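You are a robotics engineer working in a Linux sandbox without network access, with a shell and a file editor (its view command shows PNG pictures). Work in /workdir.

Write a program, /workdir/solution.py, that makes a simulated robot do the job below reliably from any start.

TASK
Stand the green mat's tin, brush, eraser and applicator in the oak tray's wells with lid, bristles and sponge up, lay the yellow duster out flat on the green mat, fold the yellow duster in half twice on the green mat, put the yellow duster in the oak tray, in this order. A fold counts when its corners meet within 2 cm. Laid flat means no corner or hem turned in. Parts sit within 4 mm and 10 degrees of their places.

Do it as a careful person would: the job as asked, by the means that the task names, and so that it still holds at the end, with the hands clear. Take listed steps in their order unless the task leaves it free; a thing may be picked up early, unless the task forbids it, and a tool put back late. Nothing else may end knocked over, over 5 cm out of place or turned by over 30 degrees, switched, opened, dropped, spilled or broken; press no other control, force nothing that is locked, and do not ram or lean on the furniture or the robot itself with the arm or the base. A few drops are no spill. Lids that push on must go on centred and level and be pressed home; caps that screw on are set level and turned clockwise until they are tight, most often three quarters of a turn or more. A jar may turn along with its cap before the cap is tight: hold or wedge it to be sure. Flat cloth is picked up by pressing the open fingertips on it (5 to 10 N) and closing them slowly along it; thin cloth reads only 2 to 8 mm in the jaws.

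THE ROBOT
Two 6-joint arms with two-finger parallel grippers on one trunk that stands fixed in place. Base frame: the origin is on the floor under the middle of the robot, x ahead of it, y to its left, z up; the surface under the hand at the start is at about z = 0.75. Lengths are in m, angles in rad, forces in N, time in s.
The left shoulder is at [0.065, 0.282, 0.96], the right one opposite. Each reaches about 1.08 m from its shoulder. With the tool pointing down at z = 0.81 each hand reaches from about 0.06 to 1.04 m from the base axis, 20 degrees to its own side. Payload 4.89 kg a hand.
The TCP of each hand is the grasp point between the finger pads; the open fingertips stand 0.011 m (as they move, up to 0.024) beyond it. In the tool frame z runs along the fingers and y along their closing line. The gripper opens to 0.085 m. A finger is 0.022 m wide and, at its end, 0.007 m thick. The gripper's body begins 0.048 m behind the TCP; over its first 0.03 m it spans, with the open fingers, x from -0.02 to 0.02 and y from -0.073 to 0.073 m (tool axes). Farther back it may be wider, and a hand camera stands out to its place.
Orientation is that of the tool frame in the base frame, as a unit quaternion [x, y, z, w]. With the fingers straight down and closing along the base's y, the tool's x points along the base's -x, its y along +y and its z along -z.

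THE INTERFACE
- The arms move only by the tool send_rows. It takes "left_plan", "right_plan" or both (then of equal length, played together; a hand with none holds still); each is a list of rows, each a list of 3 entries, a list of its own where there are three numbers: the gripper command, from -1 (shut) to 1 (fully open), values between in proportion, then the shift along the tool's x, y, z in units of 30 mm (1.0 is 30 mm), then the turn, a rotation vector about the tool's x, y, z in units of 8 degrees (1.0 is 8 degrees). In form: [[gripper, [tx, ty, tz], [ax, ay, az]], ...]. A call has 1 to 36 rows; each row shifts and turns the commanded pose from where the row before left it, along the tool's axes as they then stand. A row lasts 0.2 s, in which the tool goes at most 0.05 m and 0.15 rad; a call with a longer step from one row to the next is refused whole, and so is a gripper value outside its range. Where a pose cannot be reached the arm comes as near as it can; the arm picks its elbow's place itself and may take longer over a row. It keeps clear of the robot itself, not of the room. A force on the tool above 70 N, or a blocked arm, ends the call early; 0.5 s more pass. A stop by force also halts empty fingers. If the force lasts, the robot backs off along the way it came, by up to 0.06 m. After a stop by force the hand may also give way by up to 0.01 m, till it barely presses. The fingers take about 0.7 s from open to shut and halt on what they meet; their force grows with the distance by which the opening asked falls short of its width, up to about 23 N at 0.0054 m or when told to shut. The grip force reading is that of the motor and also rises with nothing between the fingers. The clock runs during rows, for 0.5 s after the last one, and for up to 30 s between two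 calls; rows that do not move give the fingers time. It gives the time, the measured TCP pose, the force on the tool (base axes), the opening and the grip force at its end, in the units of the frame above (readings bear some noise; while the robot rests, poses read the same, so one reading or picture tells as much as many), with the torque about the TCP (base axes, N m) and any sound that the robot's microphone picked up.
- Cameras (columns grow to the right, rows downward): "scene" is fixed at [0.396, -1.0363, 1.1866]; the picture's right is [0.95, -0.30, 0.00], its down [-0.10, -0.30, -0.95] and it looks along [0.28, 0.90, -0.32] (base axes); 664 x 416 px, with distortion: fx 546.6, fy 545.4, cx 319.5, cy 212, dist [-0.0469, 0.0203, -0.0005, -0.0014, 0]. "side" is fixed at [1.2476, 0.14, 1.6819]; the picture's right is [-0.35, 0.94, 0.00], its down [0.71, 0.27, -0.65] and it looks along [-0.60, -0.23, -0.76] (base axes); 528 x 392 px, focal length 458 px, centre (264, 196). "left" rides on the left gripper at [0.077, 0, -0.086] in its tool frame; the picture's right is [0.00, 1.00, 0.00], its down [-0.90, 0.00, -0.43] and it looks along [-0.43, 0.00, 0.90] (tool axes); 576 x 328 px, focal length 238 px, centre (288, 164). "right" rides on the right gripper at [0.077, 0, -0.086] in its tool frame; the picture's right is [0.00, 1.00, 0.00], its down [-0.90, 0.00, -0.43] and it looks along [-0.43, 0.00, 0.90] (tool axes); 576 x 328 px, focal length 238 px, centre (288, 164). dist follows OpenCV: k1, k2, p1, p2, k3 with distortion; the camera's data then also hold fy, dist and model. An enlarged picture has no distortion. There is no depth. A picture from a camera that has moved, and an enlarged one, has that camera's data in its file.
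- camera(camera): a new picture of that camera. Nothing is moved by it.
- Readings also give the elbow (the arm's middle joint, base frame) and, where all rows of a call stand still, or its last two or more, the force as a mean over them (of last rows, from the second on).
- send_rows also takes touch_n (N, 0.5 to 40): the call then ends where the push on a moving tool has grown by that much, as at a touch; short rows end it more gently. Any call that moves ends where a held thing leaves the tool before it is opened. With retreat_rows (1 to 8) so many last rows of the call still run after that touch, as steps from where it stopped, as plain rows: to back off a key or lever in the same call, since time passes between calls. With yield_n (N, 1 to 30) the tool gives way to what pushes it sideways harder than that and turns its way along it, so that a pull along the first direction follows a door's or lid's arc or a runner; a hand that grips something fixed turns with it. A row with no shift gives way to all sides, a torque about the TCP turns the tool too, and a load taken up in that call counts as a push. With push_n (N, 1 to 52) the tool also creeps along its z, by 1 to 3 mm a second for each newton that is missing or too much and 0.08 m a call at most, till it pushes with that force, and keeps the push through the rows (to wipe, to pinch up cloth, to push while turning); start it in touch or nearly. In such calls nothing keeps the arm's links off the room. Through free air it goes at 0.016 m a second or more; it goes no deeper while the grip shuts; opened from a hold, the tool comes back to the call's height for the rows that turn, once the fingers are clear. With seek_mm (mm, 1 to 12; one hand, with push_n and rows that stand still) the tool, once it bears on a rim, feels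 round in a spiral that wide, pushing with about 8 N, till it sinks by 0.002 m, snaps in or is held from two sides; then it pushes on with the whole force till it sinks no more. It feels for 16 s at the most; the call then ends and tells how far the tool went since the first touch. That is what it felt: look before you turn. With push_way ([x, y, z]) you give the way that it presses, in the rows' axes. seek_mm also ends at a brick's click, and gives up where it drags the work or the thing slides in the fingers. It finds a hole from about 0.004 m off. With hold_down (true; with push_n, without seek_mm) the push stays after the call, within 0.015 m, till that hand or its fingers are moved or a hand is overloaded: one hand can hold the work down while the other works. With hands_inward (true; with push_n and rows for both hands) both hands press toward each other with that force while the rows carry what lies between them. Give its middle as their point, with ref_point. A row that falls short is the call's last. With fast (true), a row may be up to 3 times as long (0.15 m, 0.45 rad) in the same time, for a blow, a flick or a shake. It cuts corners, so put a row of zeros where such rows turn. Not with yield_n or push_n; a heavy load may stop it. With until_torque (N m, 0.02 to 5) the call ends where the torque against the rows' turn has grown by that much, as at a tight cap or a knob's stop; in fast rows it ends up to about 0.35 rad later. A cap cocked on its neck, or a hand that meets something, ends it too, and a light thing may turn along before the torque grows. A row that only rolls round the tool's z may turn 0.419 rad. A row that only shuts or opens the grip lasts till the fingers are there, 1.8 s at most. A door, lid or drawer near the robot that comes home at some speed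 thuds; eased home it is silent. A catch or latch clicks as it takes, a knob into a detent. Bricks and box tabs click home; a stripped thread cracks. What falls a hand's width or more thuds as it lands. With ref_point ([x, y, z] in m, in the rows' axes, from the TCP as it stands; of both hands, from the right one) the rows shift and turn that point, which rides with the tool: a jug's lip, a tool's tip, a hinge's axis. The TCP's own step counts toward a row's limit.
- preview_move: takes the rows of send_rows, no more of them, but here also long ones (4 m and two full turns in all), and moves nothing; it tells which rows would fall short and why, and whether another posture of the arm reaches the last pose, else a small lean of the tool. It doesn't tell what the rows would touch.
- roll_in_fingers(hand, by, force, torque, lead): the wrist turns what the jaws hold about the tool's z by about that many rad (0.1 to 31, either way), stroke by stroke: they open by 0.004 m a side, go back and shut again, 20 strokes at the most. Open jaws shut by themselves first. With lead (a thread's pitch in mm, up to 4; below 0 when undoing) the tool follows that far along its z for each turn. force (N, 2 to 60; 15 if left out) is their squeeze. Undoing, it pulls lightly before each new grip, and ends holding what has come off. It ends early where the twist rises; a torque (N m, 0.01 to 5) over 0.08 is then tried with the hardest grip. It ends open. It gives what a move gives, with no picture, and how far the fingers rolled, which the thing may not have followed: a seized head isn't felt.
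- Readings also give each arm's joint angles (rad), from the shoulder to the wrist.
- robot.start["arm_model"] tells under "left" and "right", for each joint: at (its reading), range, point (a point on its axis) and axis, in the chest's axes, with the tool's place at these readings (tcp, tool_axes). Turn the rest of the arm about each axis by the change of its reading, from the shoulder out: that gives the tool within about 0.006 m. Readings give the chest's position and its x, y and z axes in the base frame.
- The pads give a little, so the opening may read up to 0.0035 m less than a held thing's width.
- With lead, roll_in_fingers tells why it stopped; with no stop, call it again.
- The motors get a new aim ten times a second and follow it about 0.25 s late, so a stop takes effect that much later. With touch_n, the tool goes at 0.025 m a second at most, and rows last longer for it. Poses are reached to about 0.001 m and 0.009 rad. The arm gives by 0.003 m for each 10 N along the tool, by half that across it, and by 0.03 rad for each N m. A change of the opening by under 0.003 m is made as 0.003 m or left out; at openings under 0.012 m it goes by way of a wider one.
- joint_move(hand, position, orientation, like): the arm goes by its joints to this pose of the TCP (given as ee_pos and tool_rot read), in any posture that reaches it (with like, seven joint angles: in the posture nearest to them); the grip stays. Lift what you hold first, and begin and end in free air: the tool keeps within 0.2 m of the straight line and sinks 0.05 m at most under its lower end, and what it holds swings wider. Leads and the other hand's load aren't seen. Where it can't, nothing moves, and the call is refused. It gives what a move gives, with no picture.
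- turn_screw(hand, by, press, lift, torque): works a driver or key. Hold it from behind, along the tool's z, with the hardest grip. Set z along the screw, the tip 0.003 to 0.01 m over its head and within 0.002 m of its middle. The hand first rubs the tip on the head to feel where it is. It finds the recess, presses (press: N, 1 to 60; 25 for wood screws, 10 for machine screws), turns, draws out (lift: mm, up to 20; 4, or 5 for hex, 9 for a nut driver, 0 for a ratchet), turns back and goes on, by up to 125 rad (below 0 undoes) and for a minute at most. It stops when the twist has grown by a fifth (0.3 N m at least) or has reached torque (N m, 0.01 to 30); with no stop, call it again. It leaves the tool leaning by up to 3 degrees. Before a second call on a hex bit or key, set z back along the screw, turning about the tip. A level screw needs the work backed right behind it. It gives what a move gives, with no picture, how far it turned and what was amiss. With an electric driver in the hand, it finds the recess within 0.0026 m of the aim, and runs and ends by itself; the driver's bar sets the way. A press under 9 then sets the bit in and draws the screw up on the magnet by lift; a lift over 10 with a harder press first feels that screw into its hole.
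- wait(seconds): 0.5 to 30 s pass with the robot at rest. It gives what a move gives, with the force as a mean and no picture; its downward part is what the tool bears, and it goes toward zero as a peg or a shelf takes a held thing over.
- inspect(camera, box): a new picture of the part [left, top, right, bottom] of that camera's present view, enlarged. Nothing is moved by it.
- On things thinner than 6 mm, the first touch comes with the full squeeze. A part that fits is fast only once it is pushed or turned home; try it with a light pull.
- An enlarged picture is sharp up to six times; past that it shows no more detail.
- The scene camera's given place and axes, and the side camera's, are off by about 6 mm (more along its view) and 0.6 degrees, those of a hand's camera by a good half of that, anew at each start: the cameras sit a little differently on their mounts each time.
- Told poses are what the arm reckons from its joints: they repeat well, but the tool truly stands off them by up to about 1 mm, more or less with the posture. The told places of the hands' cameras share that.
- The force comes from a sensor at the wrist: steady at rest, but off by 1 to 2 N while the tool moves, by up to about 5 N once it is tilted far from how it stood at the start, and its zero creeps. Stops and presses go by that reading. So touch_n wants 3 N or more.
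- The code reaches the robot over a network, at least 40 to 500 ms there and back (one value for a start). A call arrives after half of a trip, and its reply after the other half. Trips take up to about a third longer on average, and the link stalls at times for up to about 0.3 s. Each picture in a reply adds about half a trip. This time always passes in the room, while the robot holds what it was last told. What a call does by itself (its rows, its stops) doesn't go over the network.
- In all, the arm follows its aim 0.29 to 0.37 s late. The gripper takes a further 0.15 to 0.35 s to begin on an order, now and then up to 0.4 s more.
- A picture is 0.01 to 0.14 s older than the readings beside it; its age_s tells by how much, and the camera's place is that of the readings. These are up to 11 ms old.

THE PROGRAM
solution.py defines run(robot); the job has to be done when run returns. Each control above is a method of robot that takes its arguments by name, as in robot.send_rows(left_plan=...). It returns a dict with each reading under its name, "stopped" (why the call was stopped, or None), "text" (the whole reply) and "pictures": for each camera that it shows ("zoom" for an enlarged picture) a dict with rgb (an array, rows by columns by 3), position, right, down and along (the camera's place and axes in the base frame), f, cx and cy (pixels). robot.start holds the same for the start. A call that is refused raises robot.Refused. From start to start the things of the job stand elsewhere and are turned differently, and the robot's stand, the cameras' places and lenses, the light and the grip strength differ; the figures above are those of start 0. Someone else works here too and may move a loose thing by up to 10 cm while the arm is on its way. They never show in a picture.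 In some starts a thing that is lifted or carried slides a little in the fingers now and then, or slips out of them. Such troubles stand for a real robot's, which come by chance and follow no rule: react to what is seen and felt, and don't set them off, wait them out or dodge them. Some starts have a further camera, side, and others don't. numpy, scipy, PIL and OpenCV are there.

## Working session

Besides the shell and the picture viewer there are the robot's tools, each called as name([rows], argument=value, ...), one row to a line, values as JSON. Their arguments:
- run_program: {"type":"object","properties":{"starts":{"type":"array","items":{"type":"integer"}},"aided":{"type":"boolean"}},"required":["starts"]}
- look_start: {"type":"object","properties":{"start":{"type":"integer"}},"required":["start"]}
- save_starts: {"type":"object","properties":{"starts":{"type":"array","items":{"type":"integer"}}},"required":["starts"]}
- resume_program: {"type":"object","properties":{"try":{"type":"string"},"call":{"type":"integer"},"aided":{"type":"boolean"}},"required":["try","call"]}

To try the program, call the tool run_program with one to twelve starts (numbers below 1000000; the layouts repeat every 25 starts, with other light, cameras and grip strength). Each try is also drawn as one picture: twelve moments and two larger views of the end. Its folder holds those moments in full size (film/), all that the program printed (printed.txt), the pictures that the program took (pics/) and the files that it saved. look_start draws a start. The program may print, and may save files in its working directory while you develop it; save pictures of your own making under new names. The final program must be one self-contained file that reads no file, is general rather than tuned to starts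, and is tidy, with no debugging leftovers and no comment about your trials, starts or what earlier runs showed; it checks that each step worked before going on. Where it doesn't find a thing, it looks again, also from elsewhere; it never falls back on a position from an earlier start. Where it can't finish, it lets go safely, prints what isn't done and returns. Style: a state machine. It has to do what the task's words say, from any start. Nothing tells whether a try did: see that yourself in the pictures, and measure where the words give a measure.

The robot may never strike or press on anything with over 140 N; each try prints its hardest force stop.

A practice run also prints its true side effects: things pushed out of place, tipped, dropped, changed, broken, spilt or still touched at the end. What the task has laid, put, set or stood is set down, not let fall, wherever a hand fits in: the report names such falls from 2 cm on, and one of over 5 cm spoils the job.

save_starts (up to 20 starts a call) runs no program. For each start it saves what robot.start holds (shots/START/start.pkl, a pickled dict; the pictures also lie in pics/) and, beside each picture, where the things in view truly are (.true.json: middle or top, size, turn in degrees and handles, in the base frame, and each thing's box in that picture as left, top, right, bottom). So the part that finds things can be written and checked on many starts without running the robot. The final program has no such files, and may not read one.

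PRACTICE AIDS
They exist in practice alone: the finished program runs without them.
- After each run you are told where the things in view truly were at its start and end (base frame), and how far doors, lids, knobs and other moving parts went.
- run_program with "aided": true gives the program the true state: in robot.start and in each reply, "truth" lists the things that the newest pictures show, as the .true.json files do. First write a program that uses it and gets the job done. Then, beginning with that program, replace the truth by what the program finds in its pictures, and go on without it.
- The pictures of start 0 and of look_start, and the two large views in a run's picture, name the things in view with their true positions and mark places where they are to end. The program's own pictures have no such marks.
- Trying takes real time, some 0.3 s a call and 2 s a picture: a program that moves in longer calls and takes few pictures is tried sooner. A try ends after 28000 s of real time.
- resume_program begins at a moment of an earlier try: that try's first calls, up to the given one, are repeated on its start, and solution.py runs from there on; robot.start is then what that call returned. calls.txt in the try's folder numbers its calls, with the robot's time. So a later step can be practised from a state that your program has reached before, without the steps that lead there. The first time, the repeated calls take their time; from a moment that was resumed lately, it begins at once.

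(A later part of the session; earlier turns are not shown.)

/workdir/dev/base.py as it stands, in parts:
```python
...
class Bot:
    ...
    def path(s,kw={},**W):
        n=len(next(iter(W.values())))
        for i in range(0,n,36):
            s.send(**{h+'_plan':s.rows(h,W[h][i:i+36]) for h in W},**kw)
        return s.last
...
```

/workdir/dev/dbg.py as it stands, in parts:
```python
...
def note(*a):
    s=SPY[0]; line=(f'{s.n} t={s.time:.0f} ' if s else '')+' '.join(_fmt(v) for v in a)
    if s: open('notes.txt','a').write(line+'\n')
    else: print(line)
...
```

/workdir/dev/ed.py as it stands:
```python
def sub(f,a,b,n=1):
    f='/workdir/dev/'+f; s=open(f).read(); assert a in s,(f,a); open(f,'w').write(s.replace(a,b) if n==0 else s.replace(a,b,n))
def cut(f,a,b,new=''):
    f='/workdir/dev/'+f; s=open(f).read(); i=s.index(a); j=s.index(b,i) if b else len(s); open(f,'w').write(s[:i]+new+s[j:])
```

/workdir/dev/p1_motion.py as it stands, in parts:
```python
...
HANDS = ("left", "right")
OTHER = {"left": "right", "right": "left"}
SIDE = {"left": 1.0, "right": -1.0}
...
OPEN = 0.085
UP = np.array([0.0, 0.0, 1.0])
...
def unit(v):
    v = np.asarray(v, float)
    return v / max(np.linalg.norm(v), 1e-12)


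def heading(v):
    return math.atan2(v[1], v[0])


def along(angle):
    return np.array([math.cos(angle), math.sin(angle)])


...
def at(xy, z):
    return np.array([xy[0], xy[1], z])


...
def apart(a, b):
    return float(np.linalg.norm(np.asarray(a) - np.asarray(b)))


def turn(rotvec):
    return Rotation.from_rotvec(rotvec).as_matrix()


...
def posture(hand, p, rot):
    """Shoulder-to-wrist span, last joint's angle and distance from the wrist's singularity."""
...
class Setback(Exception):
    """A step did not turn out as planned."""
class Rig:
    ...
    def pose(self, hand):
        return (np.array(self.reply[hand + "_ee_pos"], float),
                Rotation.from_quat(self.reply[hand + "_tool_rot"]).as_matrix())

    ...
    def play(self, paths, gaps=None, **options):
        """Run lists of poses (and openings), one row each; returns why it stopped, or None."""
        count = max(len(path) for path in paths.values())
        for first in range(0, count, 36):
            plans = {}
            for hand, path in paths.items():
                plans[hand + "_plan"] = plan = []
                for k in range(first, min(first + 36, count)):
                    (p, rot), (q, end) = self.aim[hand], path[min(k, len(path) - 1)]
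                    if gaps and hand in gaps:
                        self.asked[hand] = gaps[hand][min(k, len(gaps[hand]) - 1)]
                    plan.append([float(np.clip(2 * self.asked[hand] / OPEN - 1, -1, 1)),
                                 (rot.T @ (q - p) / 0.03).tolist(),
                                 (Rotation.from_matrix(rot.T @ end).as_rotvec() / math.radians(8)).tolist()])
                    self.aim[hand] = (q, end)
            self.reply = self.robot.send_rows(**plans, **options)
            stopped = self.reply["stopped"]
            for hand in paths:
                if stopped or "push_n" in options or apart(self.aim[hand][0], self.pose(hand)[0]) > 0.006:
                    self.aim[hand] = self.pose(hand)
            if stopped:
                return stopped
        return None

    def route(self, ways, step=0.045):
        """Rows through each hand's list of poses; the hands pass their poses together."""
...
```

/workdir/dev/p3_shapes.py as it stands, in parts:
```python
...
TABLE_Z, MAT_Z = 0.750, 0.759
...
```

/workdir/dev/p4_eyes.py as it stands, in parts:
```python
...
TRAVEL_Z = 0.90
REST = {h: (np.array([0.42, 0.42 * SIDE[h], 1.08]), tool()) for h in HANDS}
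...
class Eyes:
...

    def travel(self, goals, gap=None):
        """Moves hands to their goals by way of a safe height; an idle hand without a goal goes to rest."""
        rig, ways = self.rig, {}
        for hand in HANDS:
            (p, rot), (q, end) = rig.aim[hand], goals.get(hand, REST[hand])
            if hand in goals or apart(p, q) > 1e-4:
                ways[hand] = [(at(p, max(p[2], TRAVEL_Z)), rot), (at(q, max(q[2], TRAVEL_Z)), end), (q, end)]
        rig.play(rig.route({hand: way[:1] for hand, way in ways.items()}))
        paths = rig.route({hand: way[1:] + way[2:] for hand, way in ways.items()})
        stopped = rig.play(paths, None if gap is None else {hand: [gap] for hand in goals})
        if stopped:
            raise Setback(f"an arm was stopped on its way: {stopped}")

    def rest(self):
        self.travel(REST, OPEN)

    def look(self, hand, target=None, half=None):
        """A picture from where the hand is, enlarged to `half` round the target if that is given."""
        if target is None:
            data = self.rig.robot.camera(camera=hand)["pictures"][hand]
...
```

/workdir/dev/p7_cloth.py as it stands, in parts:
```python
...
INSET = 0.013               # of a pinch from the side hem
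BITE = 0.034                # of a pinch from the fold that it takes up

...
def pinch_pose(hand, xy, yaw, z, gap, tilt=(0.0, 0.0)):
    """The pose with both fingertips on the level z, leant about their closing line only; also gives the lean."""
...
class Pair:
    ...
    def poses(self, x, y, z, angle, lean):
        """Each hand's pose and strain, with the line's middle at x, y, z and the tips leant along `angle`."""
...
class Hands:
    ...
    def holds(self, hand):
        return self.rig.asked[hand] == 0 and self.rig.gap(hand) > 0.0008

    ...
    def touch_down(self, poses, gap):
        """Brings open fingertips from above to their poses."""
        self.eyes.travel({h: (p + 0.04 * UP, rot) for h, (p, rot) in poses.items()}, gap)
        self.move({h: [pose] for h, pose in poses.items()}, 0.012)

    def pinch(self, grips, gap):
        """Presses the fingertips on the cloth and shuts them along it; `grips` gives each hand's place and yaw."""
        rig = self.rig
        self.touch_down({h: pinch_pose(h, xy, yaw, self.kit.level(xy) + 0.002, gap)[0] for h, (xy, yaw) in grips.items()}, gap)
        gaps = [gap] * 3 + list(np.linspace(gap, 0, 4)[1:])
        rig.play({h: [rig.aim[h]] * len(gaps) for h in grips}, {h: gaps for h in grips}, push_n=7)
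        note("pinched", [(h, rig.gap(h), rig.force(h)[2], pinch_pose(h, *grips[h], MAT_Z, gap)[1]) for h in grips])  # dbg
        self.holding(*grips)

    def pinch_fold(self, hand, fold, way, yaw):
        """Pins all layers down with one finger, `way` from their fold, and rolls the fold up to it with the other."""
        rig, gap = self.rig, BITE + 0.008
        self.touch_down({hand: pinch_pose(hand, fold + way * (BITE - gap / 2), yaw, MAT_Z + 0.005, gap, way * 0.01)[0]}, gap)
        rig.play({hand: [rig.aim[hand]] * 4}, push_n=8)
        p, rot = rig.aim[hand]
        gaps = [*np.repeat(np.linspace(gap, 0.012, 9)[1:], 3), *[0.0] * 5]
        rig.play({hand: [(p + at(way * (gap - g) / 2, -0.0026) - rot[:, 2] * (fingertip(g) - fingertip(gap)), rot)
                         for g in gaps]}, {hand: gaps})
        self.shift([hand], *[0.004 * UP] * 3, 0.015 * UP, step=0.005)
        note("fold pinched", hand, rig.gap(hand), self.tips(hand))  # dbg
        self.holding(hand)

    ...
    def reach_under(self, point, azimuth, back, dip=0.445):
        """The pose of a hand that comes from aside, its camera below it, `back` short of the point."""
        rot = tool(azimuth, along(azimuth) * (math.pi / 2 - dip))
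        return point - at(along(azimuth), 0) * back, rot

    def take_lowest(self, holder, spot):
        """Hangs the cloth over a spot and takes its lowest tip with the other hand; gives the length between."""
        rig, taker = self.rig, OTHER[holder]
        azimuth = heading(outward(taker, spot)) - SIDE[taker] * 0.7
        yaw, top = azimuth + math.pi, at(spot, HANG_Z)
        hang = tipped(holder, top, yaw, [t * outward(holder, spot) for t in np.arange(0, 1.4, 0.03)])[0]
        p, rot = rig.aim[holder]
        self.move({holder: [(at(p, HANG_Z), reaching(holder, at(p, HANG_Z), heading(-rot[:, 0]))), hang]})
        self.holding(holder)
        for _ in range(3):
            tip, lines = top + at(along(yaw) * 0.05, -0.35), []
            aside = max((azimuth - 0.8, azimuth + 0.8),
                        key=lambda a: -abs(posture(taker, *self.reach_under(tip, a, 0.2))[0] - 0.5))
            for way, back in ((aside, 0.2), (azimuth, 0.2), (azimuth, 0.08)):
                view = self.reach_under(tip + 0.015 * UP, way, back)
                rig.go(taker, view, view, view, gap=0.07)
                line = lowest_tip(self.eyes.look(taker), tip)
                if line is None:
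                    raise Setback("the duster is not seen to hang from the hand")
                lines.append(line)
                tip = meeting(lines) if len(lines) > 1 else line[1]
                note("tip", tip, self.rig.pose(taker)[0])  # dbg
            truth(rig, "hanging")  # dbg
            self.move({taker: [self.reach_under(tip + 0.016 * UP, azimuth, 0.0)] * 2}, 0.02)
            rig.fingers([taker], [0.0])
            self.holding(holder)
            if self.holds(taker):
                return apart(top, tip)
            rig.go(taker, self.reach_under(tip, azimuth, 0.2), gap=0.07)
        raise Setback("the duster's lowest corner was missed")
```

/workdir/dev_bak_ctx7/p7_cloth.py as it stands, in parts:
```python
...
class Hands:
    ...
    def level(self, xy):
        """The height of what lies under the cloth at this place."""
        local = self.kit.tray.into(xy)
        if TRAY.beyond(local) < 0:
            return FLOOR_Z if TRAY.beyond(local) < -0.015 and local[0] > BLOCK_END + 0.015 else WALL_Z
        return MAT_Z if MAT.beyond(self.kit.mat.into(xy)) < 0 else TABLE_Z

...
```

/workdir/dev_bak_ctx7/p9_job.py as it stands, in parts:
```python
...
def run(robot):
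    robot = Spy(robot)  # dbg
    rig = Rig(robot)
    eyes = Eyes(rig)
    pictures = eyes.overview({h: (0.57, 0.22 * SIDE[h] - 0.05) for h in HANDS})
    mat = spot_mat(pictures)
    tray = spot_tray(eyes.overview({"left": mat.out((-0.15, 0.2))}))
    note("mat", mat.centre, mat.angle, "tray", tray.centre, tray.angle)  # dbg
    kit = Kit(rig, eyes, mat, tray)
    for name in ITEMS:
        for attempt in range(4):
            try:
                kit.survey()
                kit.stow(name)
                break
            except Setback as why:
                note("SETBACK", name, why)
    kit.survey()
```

View /tmp/m.png

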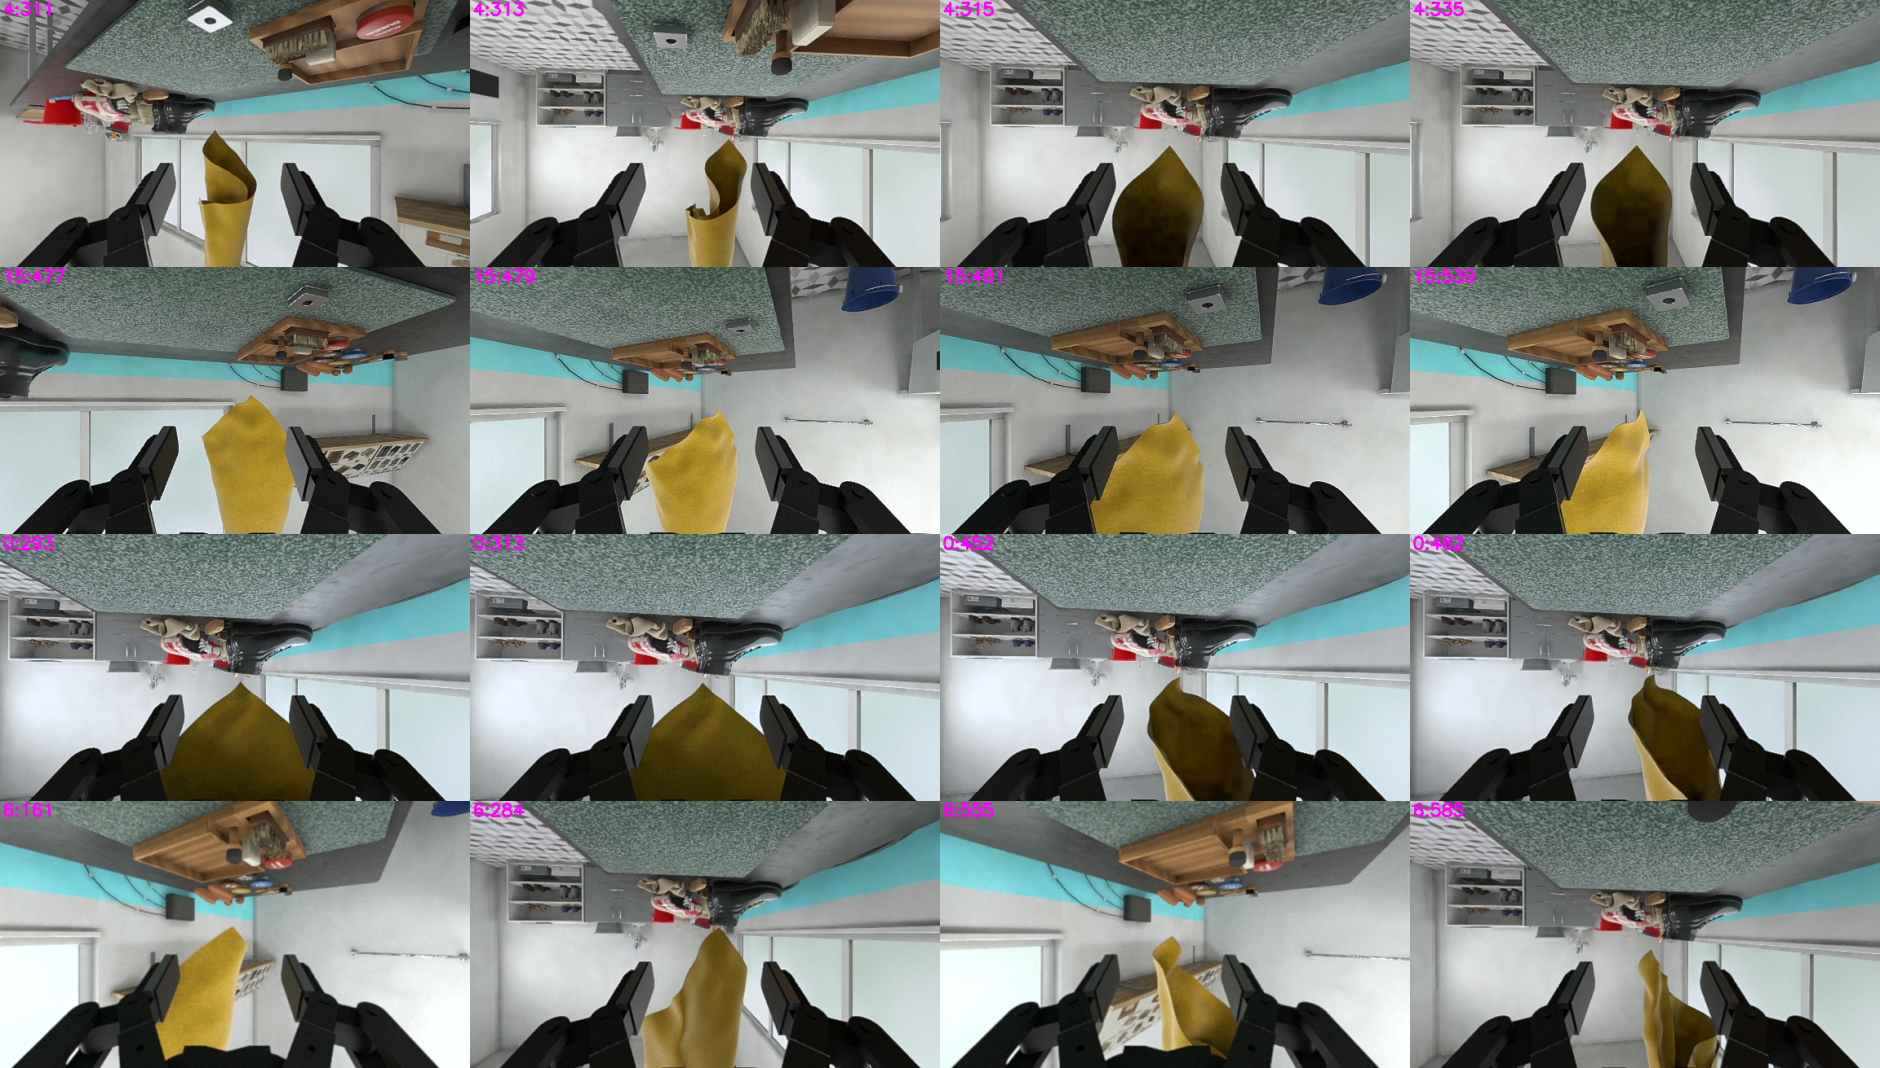

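```bash
cd /workdir; tail -4 runs/070_start20/log.txt | cut -c1-900; tail -2 runs/070_start4/log.txt | cut -c1-900; grep -c 'out of reach' runs/070_start*/log.txt; grep -h 'out of reach' runs/070_start*/log.txt | sed 's/real=.*left_ee_pos/ L/; s/left_wrist.*right_ee_pos/R/; s/right_wrist.*finger_force=[0-9.]*//' | cut -c1-330 | head -30
```

```text
242 send_rows {'right_plan': 1} real=5.2 stopped=None time=466.2 left_ee_pos=[0.5945, -0.2762, 0.8437] left_wrist_force=[0.5, -0.7, -0.2] left_mean force=[0.62, -0.72, -0.32] left_finger_gap=0.002 left_finger_force=24.9 right_ee_pos=[0.8167, -0.3482, 0.8455] right_wrist_force=[0.1, 0.2, 0.3] right_mean force=[-0.1, 0.21, 0.32] right_finger_gap=0.04 right_finger_force=0.0
243 send_rows {'left_plan': 2, 'right_plan': 2} real=3.5 stopped=None time=467.4 left_ee_pos=[0.5949, -0.2762, 0.8999] left_wrist_force=[0.3, -0.5, -0.4] left_finger_gap=0.002 left_finger_force=24.7 right_ee_pos=[0.8165, -0.3481, 0.8999] right_wrist_force=[0.3, 0.8, -0.1] right_finger_gap=0.04 right_finger_force=0.2
244 send_rows {'left_plan': 13, 'right_plan': 13} real=3.7 stopped=None time=468.8 left_ee_pos=[0.5942, -0.2765, 0.9002] left_wrist_force=[0.1, -0.3, -0.2] left_finger_gap=0.002 left_finger_force=24.9 right_ee_pos=[0.7654, -0.3576, 0.9233] right_wrist_force=[0.2, -0.3, 0.1] right_finger_gap=0.04 right_finger_force=0.1 right hand out of reach, approached as far as the arm can=row 2 (row 2: the arm would meet the other arm; short by 0.032 m and 0.017 rad)
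245 send_rows {'left_plan': 36} real=16.3 stopped=None time=473.6 left_ee_pos=[0.7433, -0.2953, 1.2132] left_wrist_force=[-0.9, 0.7, 1.4] left_finger_gap=0.002 left_finger_force=24.3 left hand out of reach, approached as far as the arm can=row 20 (row 20: the arm would meet the other arm; short by 0.014 m and 0.052 rad) right_ee_pos=[0.7659, -0.3572, 0.9231] right_wrist_force=[0.6, 0.1, 0.6] right_finger_gap=0.04 right_finger_force=0.1
501 send_rows {'left_plan': 13, 'right_plan': 13} real=12.7 stopped=None time=966.6 left_ee_pos=[0.7458, -0.2427, 1.3036] left_wrist_force=[3.6, -0.3, -1.2] left_mean force=[3.34, -0.17, -1.03] left_finger_gap=0.002 left_finger_force=3.3 right_ee_pos=[0.4201, -0.4217, 1.0791] right_wrist_force=[0.5, 0.6, -0.1] right_mean force=[0.03, 0.24, -0.08] right_finger_gap=0.0404 right_finger_force=0.1
502 send_rows {'left_plan': 36} real=17.8 stopped=None time=970.7 left_ee_pos=[0.7928, -0.3053, 1.2505] left_wrist_force=[3.4, -0.2, -1.0] left_finger_gap=0.002 left_finger_force=2.4 left hand out of reach, approached as far as the arm can=row 16 (row 16: joint 3 at its end (1 is at the shoulder); short by 0.016 m and 0.035 rad) right_ee_pos=[0.4201, -0.4218, 1.0792] right_wrist_force=[0.6, 0.7, 0.0] right_finger_gap=0.0404 right_finger_force=0.0
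runs/070_start0/log.txt:16
runs/070_start1/log.txt:2
runs/070_start15/log.txt:2
runs/070_start20/log.txt:2
runs/070_start4/log.txt:3
runs/070_start6/log.txt:1
205 send_rows {'left_plan': 6, 'right_plan': 6}  L=[0.459, -0.1718, 0.8455] R=[0.4816, -0.4325, 0.8227]  right hand out of reach, approached as far as the arm can=row 5 (row 5: the arm would meet the robot's body; short by 0.018 m and 0.0 rad)
206 send_rows {'left_plan': 2, 'right_plan': 2}  L=[0.459, -0.1716, 0.8724] R=[0.4817, -0.4325, 0.8227]  right hand out of reach, approached as far as the arm can=row 1 (row 1: the arm would meet the robot's body; short by 0.039 m and 0.0 rad)
241 send_rows {'left_plan': 6, 'right_plan': 6}  L=[0.4793, -0.1512, 0.8234] R=[0.4779, -0.4232, 0.8178]  right hand out of reach, approached as far as the arm can=row 4 (row 4: the arm would meet the robot's body; short by 0.006 m and 0.0 rad)
242 send_rows {'left_plan': 2, 'right_plan': 2}  L=[0.4795, -0.1506, 0.8619] R=[0.478, -0.4231, 0.8201]  right hand out of reach, approached as far as the arm can=row 1 (row 1: the arm would meet the robot's body; short by 0.04 m and 0.0 rad)
394 send_rows {'left_plan': 6, 'right_plan': 6}  L=[0.4603, -0.1704, 0.8279] R=[0.4813, -0.4338, 0.8211]  right hand out of reach, approached as far as the arm can=row 4 (row 4: the arm would meet the robot's body; short by 0.005 m and 0.0 rad)
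395 send_rows {'left_plan': 2, 'right_plan': 2}  L=[0.4605, -0.1707, 0.8637] R=[0.4818, -0.4339, 0.8212]  right hand out of reach, approached as far as the arm can=row 1 (row 1: the arm would meet the robot's body; short by 0.039 m and 0.0 rad)
408 send_rows {'left_plan': 6, 'right_plan': 6}  L=[0.459, -0.1746, 0.8418] R=[0.482, -0.4295, 0.8242]  right hand out of reach, approached as far as the arm can=row 5 (row 5: the arm would meet the robot's body; short by 0.018 m and 0.0 rad)
409 send_rows {'left_plan': 2, 'right_plan': 2}  L=[0.4593, -0.1752, 0.8708] R=[0.482, -0.4295, 0.8251]  right hand out of reach, approached as far as the arm can=row 1 (row 1: the arm would meet the robot's body; short by 0.037 m and 0.0 rad)
433 send_rows {'left_plan': 6, 'right_plan': 6}  L=[0.4603, -0.1736, 0.8276] R=[0.4807, -0.431, 0.8191]  right hand out of reach, approached as far as the arm can=row 4 (row 4: the arm would meet the robot's body; short by 0.005 m and 0.0 rad)
434 send_rows {'left_plan': 2, 'right_plan': 2}  L=[0.4607, -0.1731, 0.8644] R=[0.481, -0.431, 0.8193]  right hand out of reach, approached as far as the arm can=row 1 (row 1: the arm would meet the robot's body; short by 0.04 m and 0.0 rad)
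487 send_rows {'left_plan': 6, 'right_plan': 6}  L=[0.4614, -0.1713, 0.8232] R=[0.4808, -0.433, 0.8182]  right hand out of reach, approached as far as the arm can=row 4 (row 4: the arm would meet the robot's body; short by 0.006 m and 0.0 rad)
488 send_rows {'left_plan': 2, 'right_plan': 2}  L=[0.4617, -0.171, 0.8612] R=[0.4811, -0.433, 0.8182]  right hand out of reach, approached as far as the arm can=row 1 (row 1: the arm would meet the robot's body; short by 0.041 m and 0.0 rad)
512 send_rows {'left_plan': 6, 'right_plan': 6}  L=[0.4793, -0.1539, 0.8231] R=[0.4783, -0.4189, 0.8112]  right hand out of reach, approached as far as the arm can=row 4 (row 4: the arm would meet the robot's body; short by 0.012 m and 0.0 rad)
513 send_rows {'left_plan': 2, 'right_plan': 2}  L=[0.4792, -0.1541, 0.8608] R=[0.4784, -0.4189, 0.8111]  right hand out of reach, approached as far as the arm can=row 1 (row 1: the arm would meet the robot's body; short by 0.044 m and 0.0 rad)
537 send_rows {'left_plan': 6, 'right_plan': 6}  L=[0.481, -0.1584, 0.8223] R=[0.4775, -0.4145, 0.8211]  right hand out of reach, approached as far as the arm can=row 4 (row 4: the arm would meet the robot's body; short by 0.003 m and 0.0 rad)
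538 send_rows {'left_plan': 2, 'right_plan': 2}  L=[0.4798, -0.1585, 0.8612] R=[0.4777, -0.4144, 0.8209]  right hand out of reach, approached as far as the arm can=row 1 (row 1: the arm would meet the robot's body; short by 0.039 m and 0.0 rad)
324 send_rows {'left_plan': 4, 'right_plan': 4}  L=[0.6918, -0.0861, 1.3281] R=[0.4208, -0.4201, 1.1244] 
702 send_rows {'right_plan': 6}  L=[0.6987, -0.0522, 0.79] R=[0.9562, -0.0728, 0.8154]  right hand out of reach, approached as far as the arm can=row 4 (row 4: joint 3 at its end (1 is at the shoulder); short by 0.01 m and 0.0 rad)
524 send_rows {'left_plan': 4, 'right_plan': 4}  L=[0.7497, -0.0926, 1.3388] R=[0.4207, -0.4201, 1.1256] 
684 send_rows {'right_plan': 6}  L=[0.6982, -0.1041, 0.7888] R=[0.9513, -0.1251, 0.8166]  right hand out of reach, approached as far as the arm can=row 4 (row 4: joint 3 at its end (1 is at the shoulder); short by 0.01 m and 0.0 rad)
244 send_rows {'left_plan': 13, 'right_plan': 13}  L=[0.5942, -0.2765, 0.9002] R=[0.7654, -0.3576, 0.9233]  right hand out of reach, approached as far as the arm can=row 2 (row 2: the arm would meet the other arm; short by 0.032 m and 0.017 rad)
245 send_rows {'left_plan': 36}  L=[0.7433, -0.2953, 1.2132] R=[0.7659, -0.3572, 0.9231] 
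400 send_rows {'left_plan': 31, 'right_plan': 31}  L=[0.9199, -0.2396, 1.0677] R=[0.9898, -0.508, 1.0825] 
403 send_rows {'left_plan': 32, 'right_plan': 32}  L=[0.921, -0.2391, 1.0666] R=[0.9978, -0.5063, 1.0705] 
502 send_rows {'left_plan': 36}  L=[0.7928, -0.3053, 1.2505] R=[0.4201, -0.4218, 1.0792] 
401 send_rows {'left_plan': 6, 'right_plan': 6}  L=[0.4671, -0.2733, 0.7899] R=[0.5321, -0.5209, 0.7897]  right hand out of reach, approached as far as the arm can=row 1 (row 1: the arm would meet the other arm; short by 0.008 m and 0.0 rad) stops so far=1 stopped in row 1 (left hand)=the arm was blocked (arm near the other arm)
```

```bash
cd /workdir/dev; cp -r /workdir/dev /workdir/dev_bak_ctx8; cat > /tmp/ed1.py <<'EOF'
from ed import *
# ---- rows never longer than allowed
sub('p1_motion.py','''                    plan.append([float(np.clip(2 * self.asked[hand] / OPEN - 1, -1, 1)),
                                 (rot.T @ (q - p) / 0.03).tolist(),
                                 (Rotation.from_matrix(rot.T @ end).as_rotvec() / math.radians(8)).tolist()])
                    self.aim[hand] = (q, end)
''','''                    shift, twist = capped(rot.T @ (q - p), 0.049), capped(Rotation.from_matrix(rot.T @ end).as_rotvec(), 0.149)
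                    plan.append([float(np.clip(2 * self.asked[hand] / OPEN - 1, -1, 1)),
                                 (shift / 0.03).tolist(), (twist / math.radians(8)).tolist()])
                    self.aim[hand] = (p + rot @ shift, rot @ turn(twist))
''')
sub('p1_motion.py','''def heading(v):''','''def capped(v, length):
    return unit(v) * min(np.linalg.norm(v), length)


def heading(v):''')
# ---- travel
cut('p4_eyes.py','    def travel(self','    def rest(self)','''    def travel(self, goals, gap=None):
        """Moves hands to their goals by way of a safe height; a hand without a goal goes to rest."""
        rig = self.rig
        ends = {hand: goals.get(hand, REST[hand]) for hand in HANDS}
        for _ in range(2):
            starts, ways = {}, {}
            for hand, (q, end) in ends.items():
                p, rot = rig.aim[hand]
                if hand in goals or apart(p, q) > 0.01:
                    starts[hand] = [(at(p, max(p[2], TRAVEL_Z)), rot)]
                    if ends[hand] is REST[hand] and apart(p, rig.aim[OTHER[hand]][0]) < 0.35:
                        starts[hand].append((starts[hand][0][0] + (0.0, 0.12 * SIDE[hand], 0.0), rot))
                    ways[hand] = [(at(q, max(q[2], TRAVEL_Z)), end), (q, end), (q, end)]
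            stopped = rig.play(rig.route(starts)) or rig.play(rig.route(ways), None if gap is None else dict.fromkeys(goals, [gap]))
            if not stopped and all(apart(rig.pose(hand)[0], q) < 0.015 for hand, (q, _) in ends.items()):
                return
        raise Setback(f"an arm did not get where it was to go: {stopped}")

''')
# ---- pinching
cut('p7_cloth.py','    def pinch(self, grips, gap)','    def pinch_fold','''    def pinch_once(self, grips, gap):
        """Presses the fingertips on the cloth, shuts them along it and tries the hold; gives the hands that have none."""
        rig = self.rig
        self.touch_down({h: pinch_pose(h, xy, yaw, self.kit.level(xy) + 0.002, gap)[0] for h, (xy, yaw) in grips.items()}, gap)
        gaps = [gap] * 3 + list(np.linspace(gap, 0, 4)[1:])
        rig.play({h: [rig.aim[h]] * len(gaps) for h in grips}, dict.fromkeys(grips, gaps), push_n=7)
        first = [(h, rig.gap(h), round(pinch_pose(h, *grips[h], MAT_Z, gap)[1], 2)) for h in grips]  # dbg
        lifted = rig.route({h: [(rig.aim[h][0] + 0.035 * UP, rig.aim[h][1])] * 3 for h in grips}, 0.012)
        if rig.play(lifted):
            rig.play({h: path[-1:] * 3 for h, path in lifted.items()})
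        note("pinched", gap, first, [rig.gap(h) for h in grips])  # dbg
        return [hand for hand in grips if not self.holds(hand)]

    def pinch(self, edges, deep):
        """Pinches the cloth by its edge or `deep` inside; a hand that gets no hold tries deeper.

        `edges` gives each hand's place on the edge, the way into the cloth, and the tool's yaw.
        """
        empty = list(edges)
        for inside, gap in PINCHES[deep:]:
            empty = self.pinch_once({h: (edge + inside * way, yaw) for h, (edge, way, yaw) in edges.items() if h in empty}, gap)
            if not empty:
                return
        raise Setback("the fingers got no hold on the duster")

''')
sub('p7_cloth.py','''BITE = 0.034 ''','''PINCHES = ((0.015, 0.036), (0.030, 0.044), (0.038, 0.056))      # how far inside an edge, and how wide
BITE = 0.034 ''')
sub('p7_cloth.py','''        self.eyes.travel({h: (p + 0.04 * UP, rot) for h, (p, rot) in poses.items()}, gap)
''','''        above = {h: (p + 0.04 * UP, rot) for h, (p, rot) in poses.items()}
        if any(self.holds(hand) for hand in HANDS):
            self.rig.play(self.rig.route({h: [pose] * 4 for h, pose in above.items()}), dict.fromkeys(poses, [gap]))
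        else:
            self.eyes.travel(above, gap)
''')
sub('p7_cloth.py','''        for _ in range(3):
            tip, lines = top + at(along(yaw) * 0.05, -0.35), []
            aside = max((azimuth - 0.8, azimuth + 0.8),
                        key=lambda a: -abs(posture(taker, *self.reach_under(tip, a, 0.2))[0] - 0.5))
            for way, back in ((aside, 0.2), (azimuth, 0.2), (azimuth, 0.08)):
''','''        for attempt in range(4):
            tip, lines = top + at(along(yaw) * 0.05, -0.35), []
            aside = min((azimuth - 0.8, azimuth + 0.8), key=lambda a: abs(posture(taker, *self.reach_under(tip, a, 0.2))[0] - 0.5))
            first, last = (azimuth, aside) if attempt % 2 else (aside, azimuth)
            for way, back in ((first, 0.2), (last, 0.2), (last, 0.08)):
''')
sub('p7_cloth.py','''self.reach_under(tip + 0.016 * UP, azimuth, 0.0)] * 2}, 0.02)''','''self.reach_under(tip + 0.016 * UP, last, -0.005 * (attempt > 1))] * 2}, 0.02)''')
sub('p7_cloth.py','''self.reach_under(tip, azimuth, 0.2), gap=0.07)''','''self.reach_under(tip, last, 0.2), gap=0.07)''')
EOF
PYTHONPATH=. python3 /tmp/ed1.py; cat ed.py
```

```text
def sub(f,a,b,n=1):
    f='/workdir/dev/'+f; s=open(f).read(); assert a in s,(f,a); open(f,'w').write(s.replace(a,b) if n==0 else s.replace(a,b,n))
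def cut(f,a,b,new=''):
    f='/workdir/dev/'+f; s=open(f).read(); i=s.index(a); j=s.index(b,i) if b else len(s); open(f,'w').write(s[:i]+new+s[j:])
```

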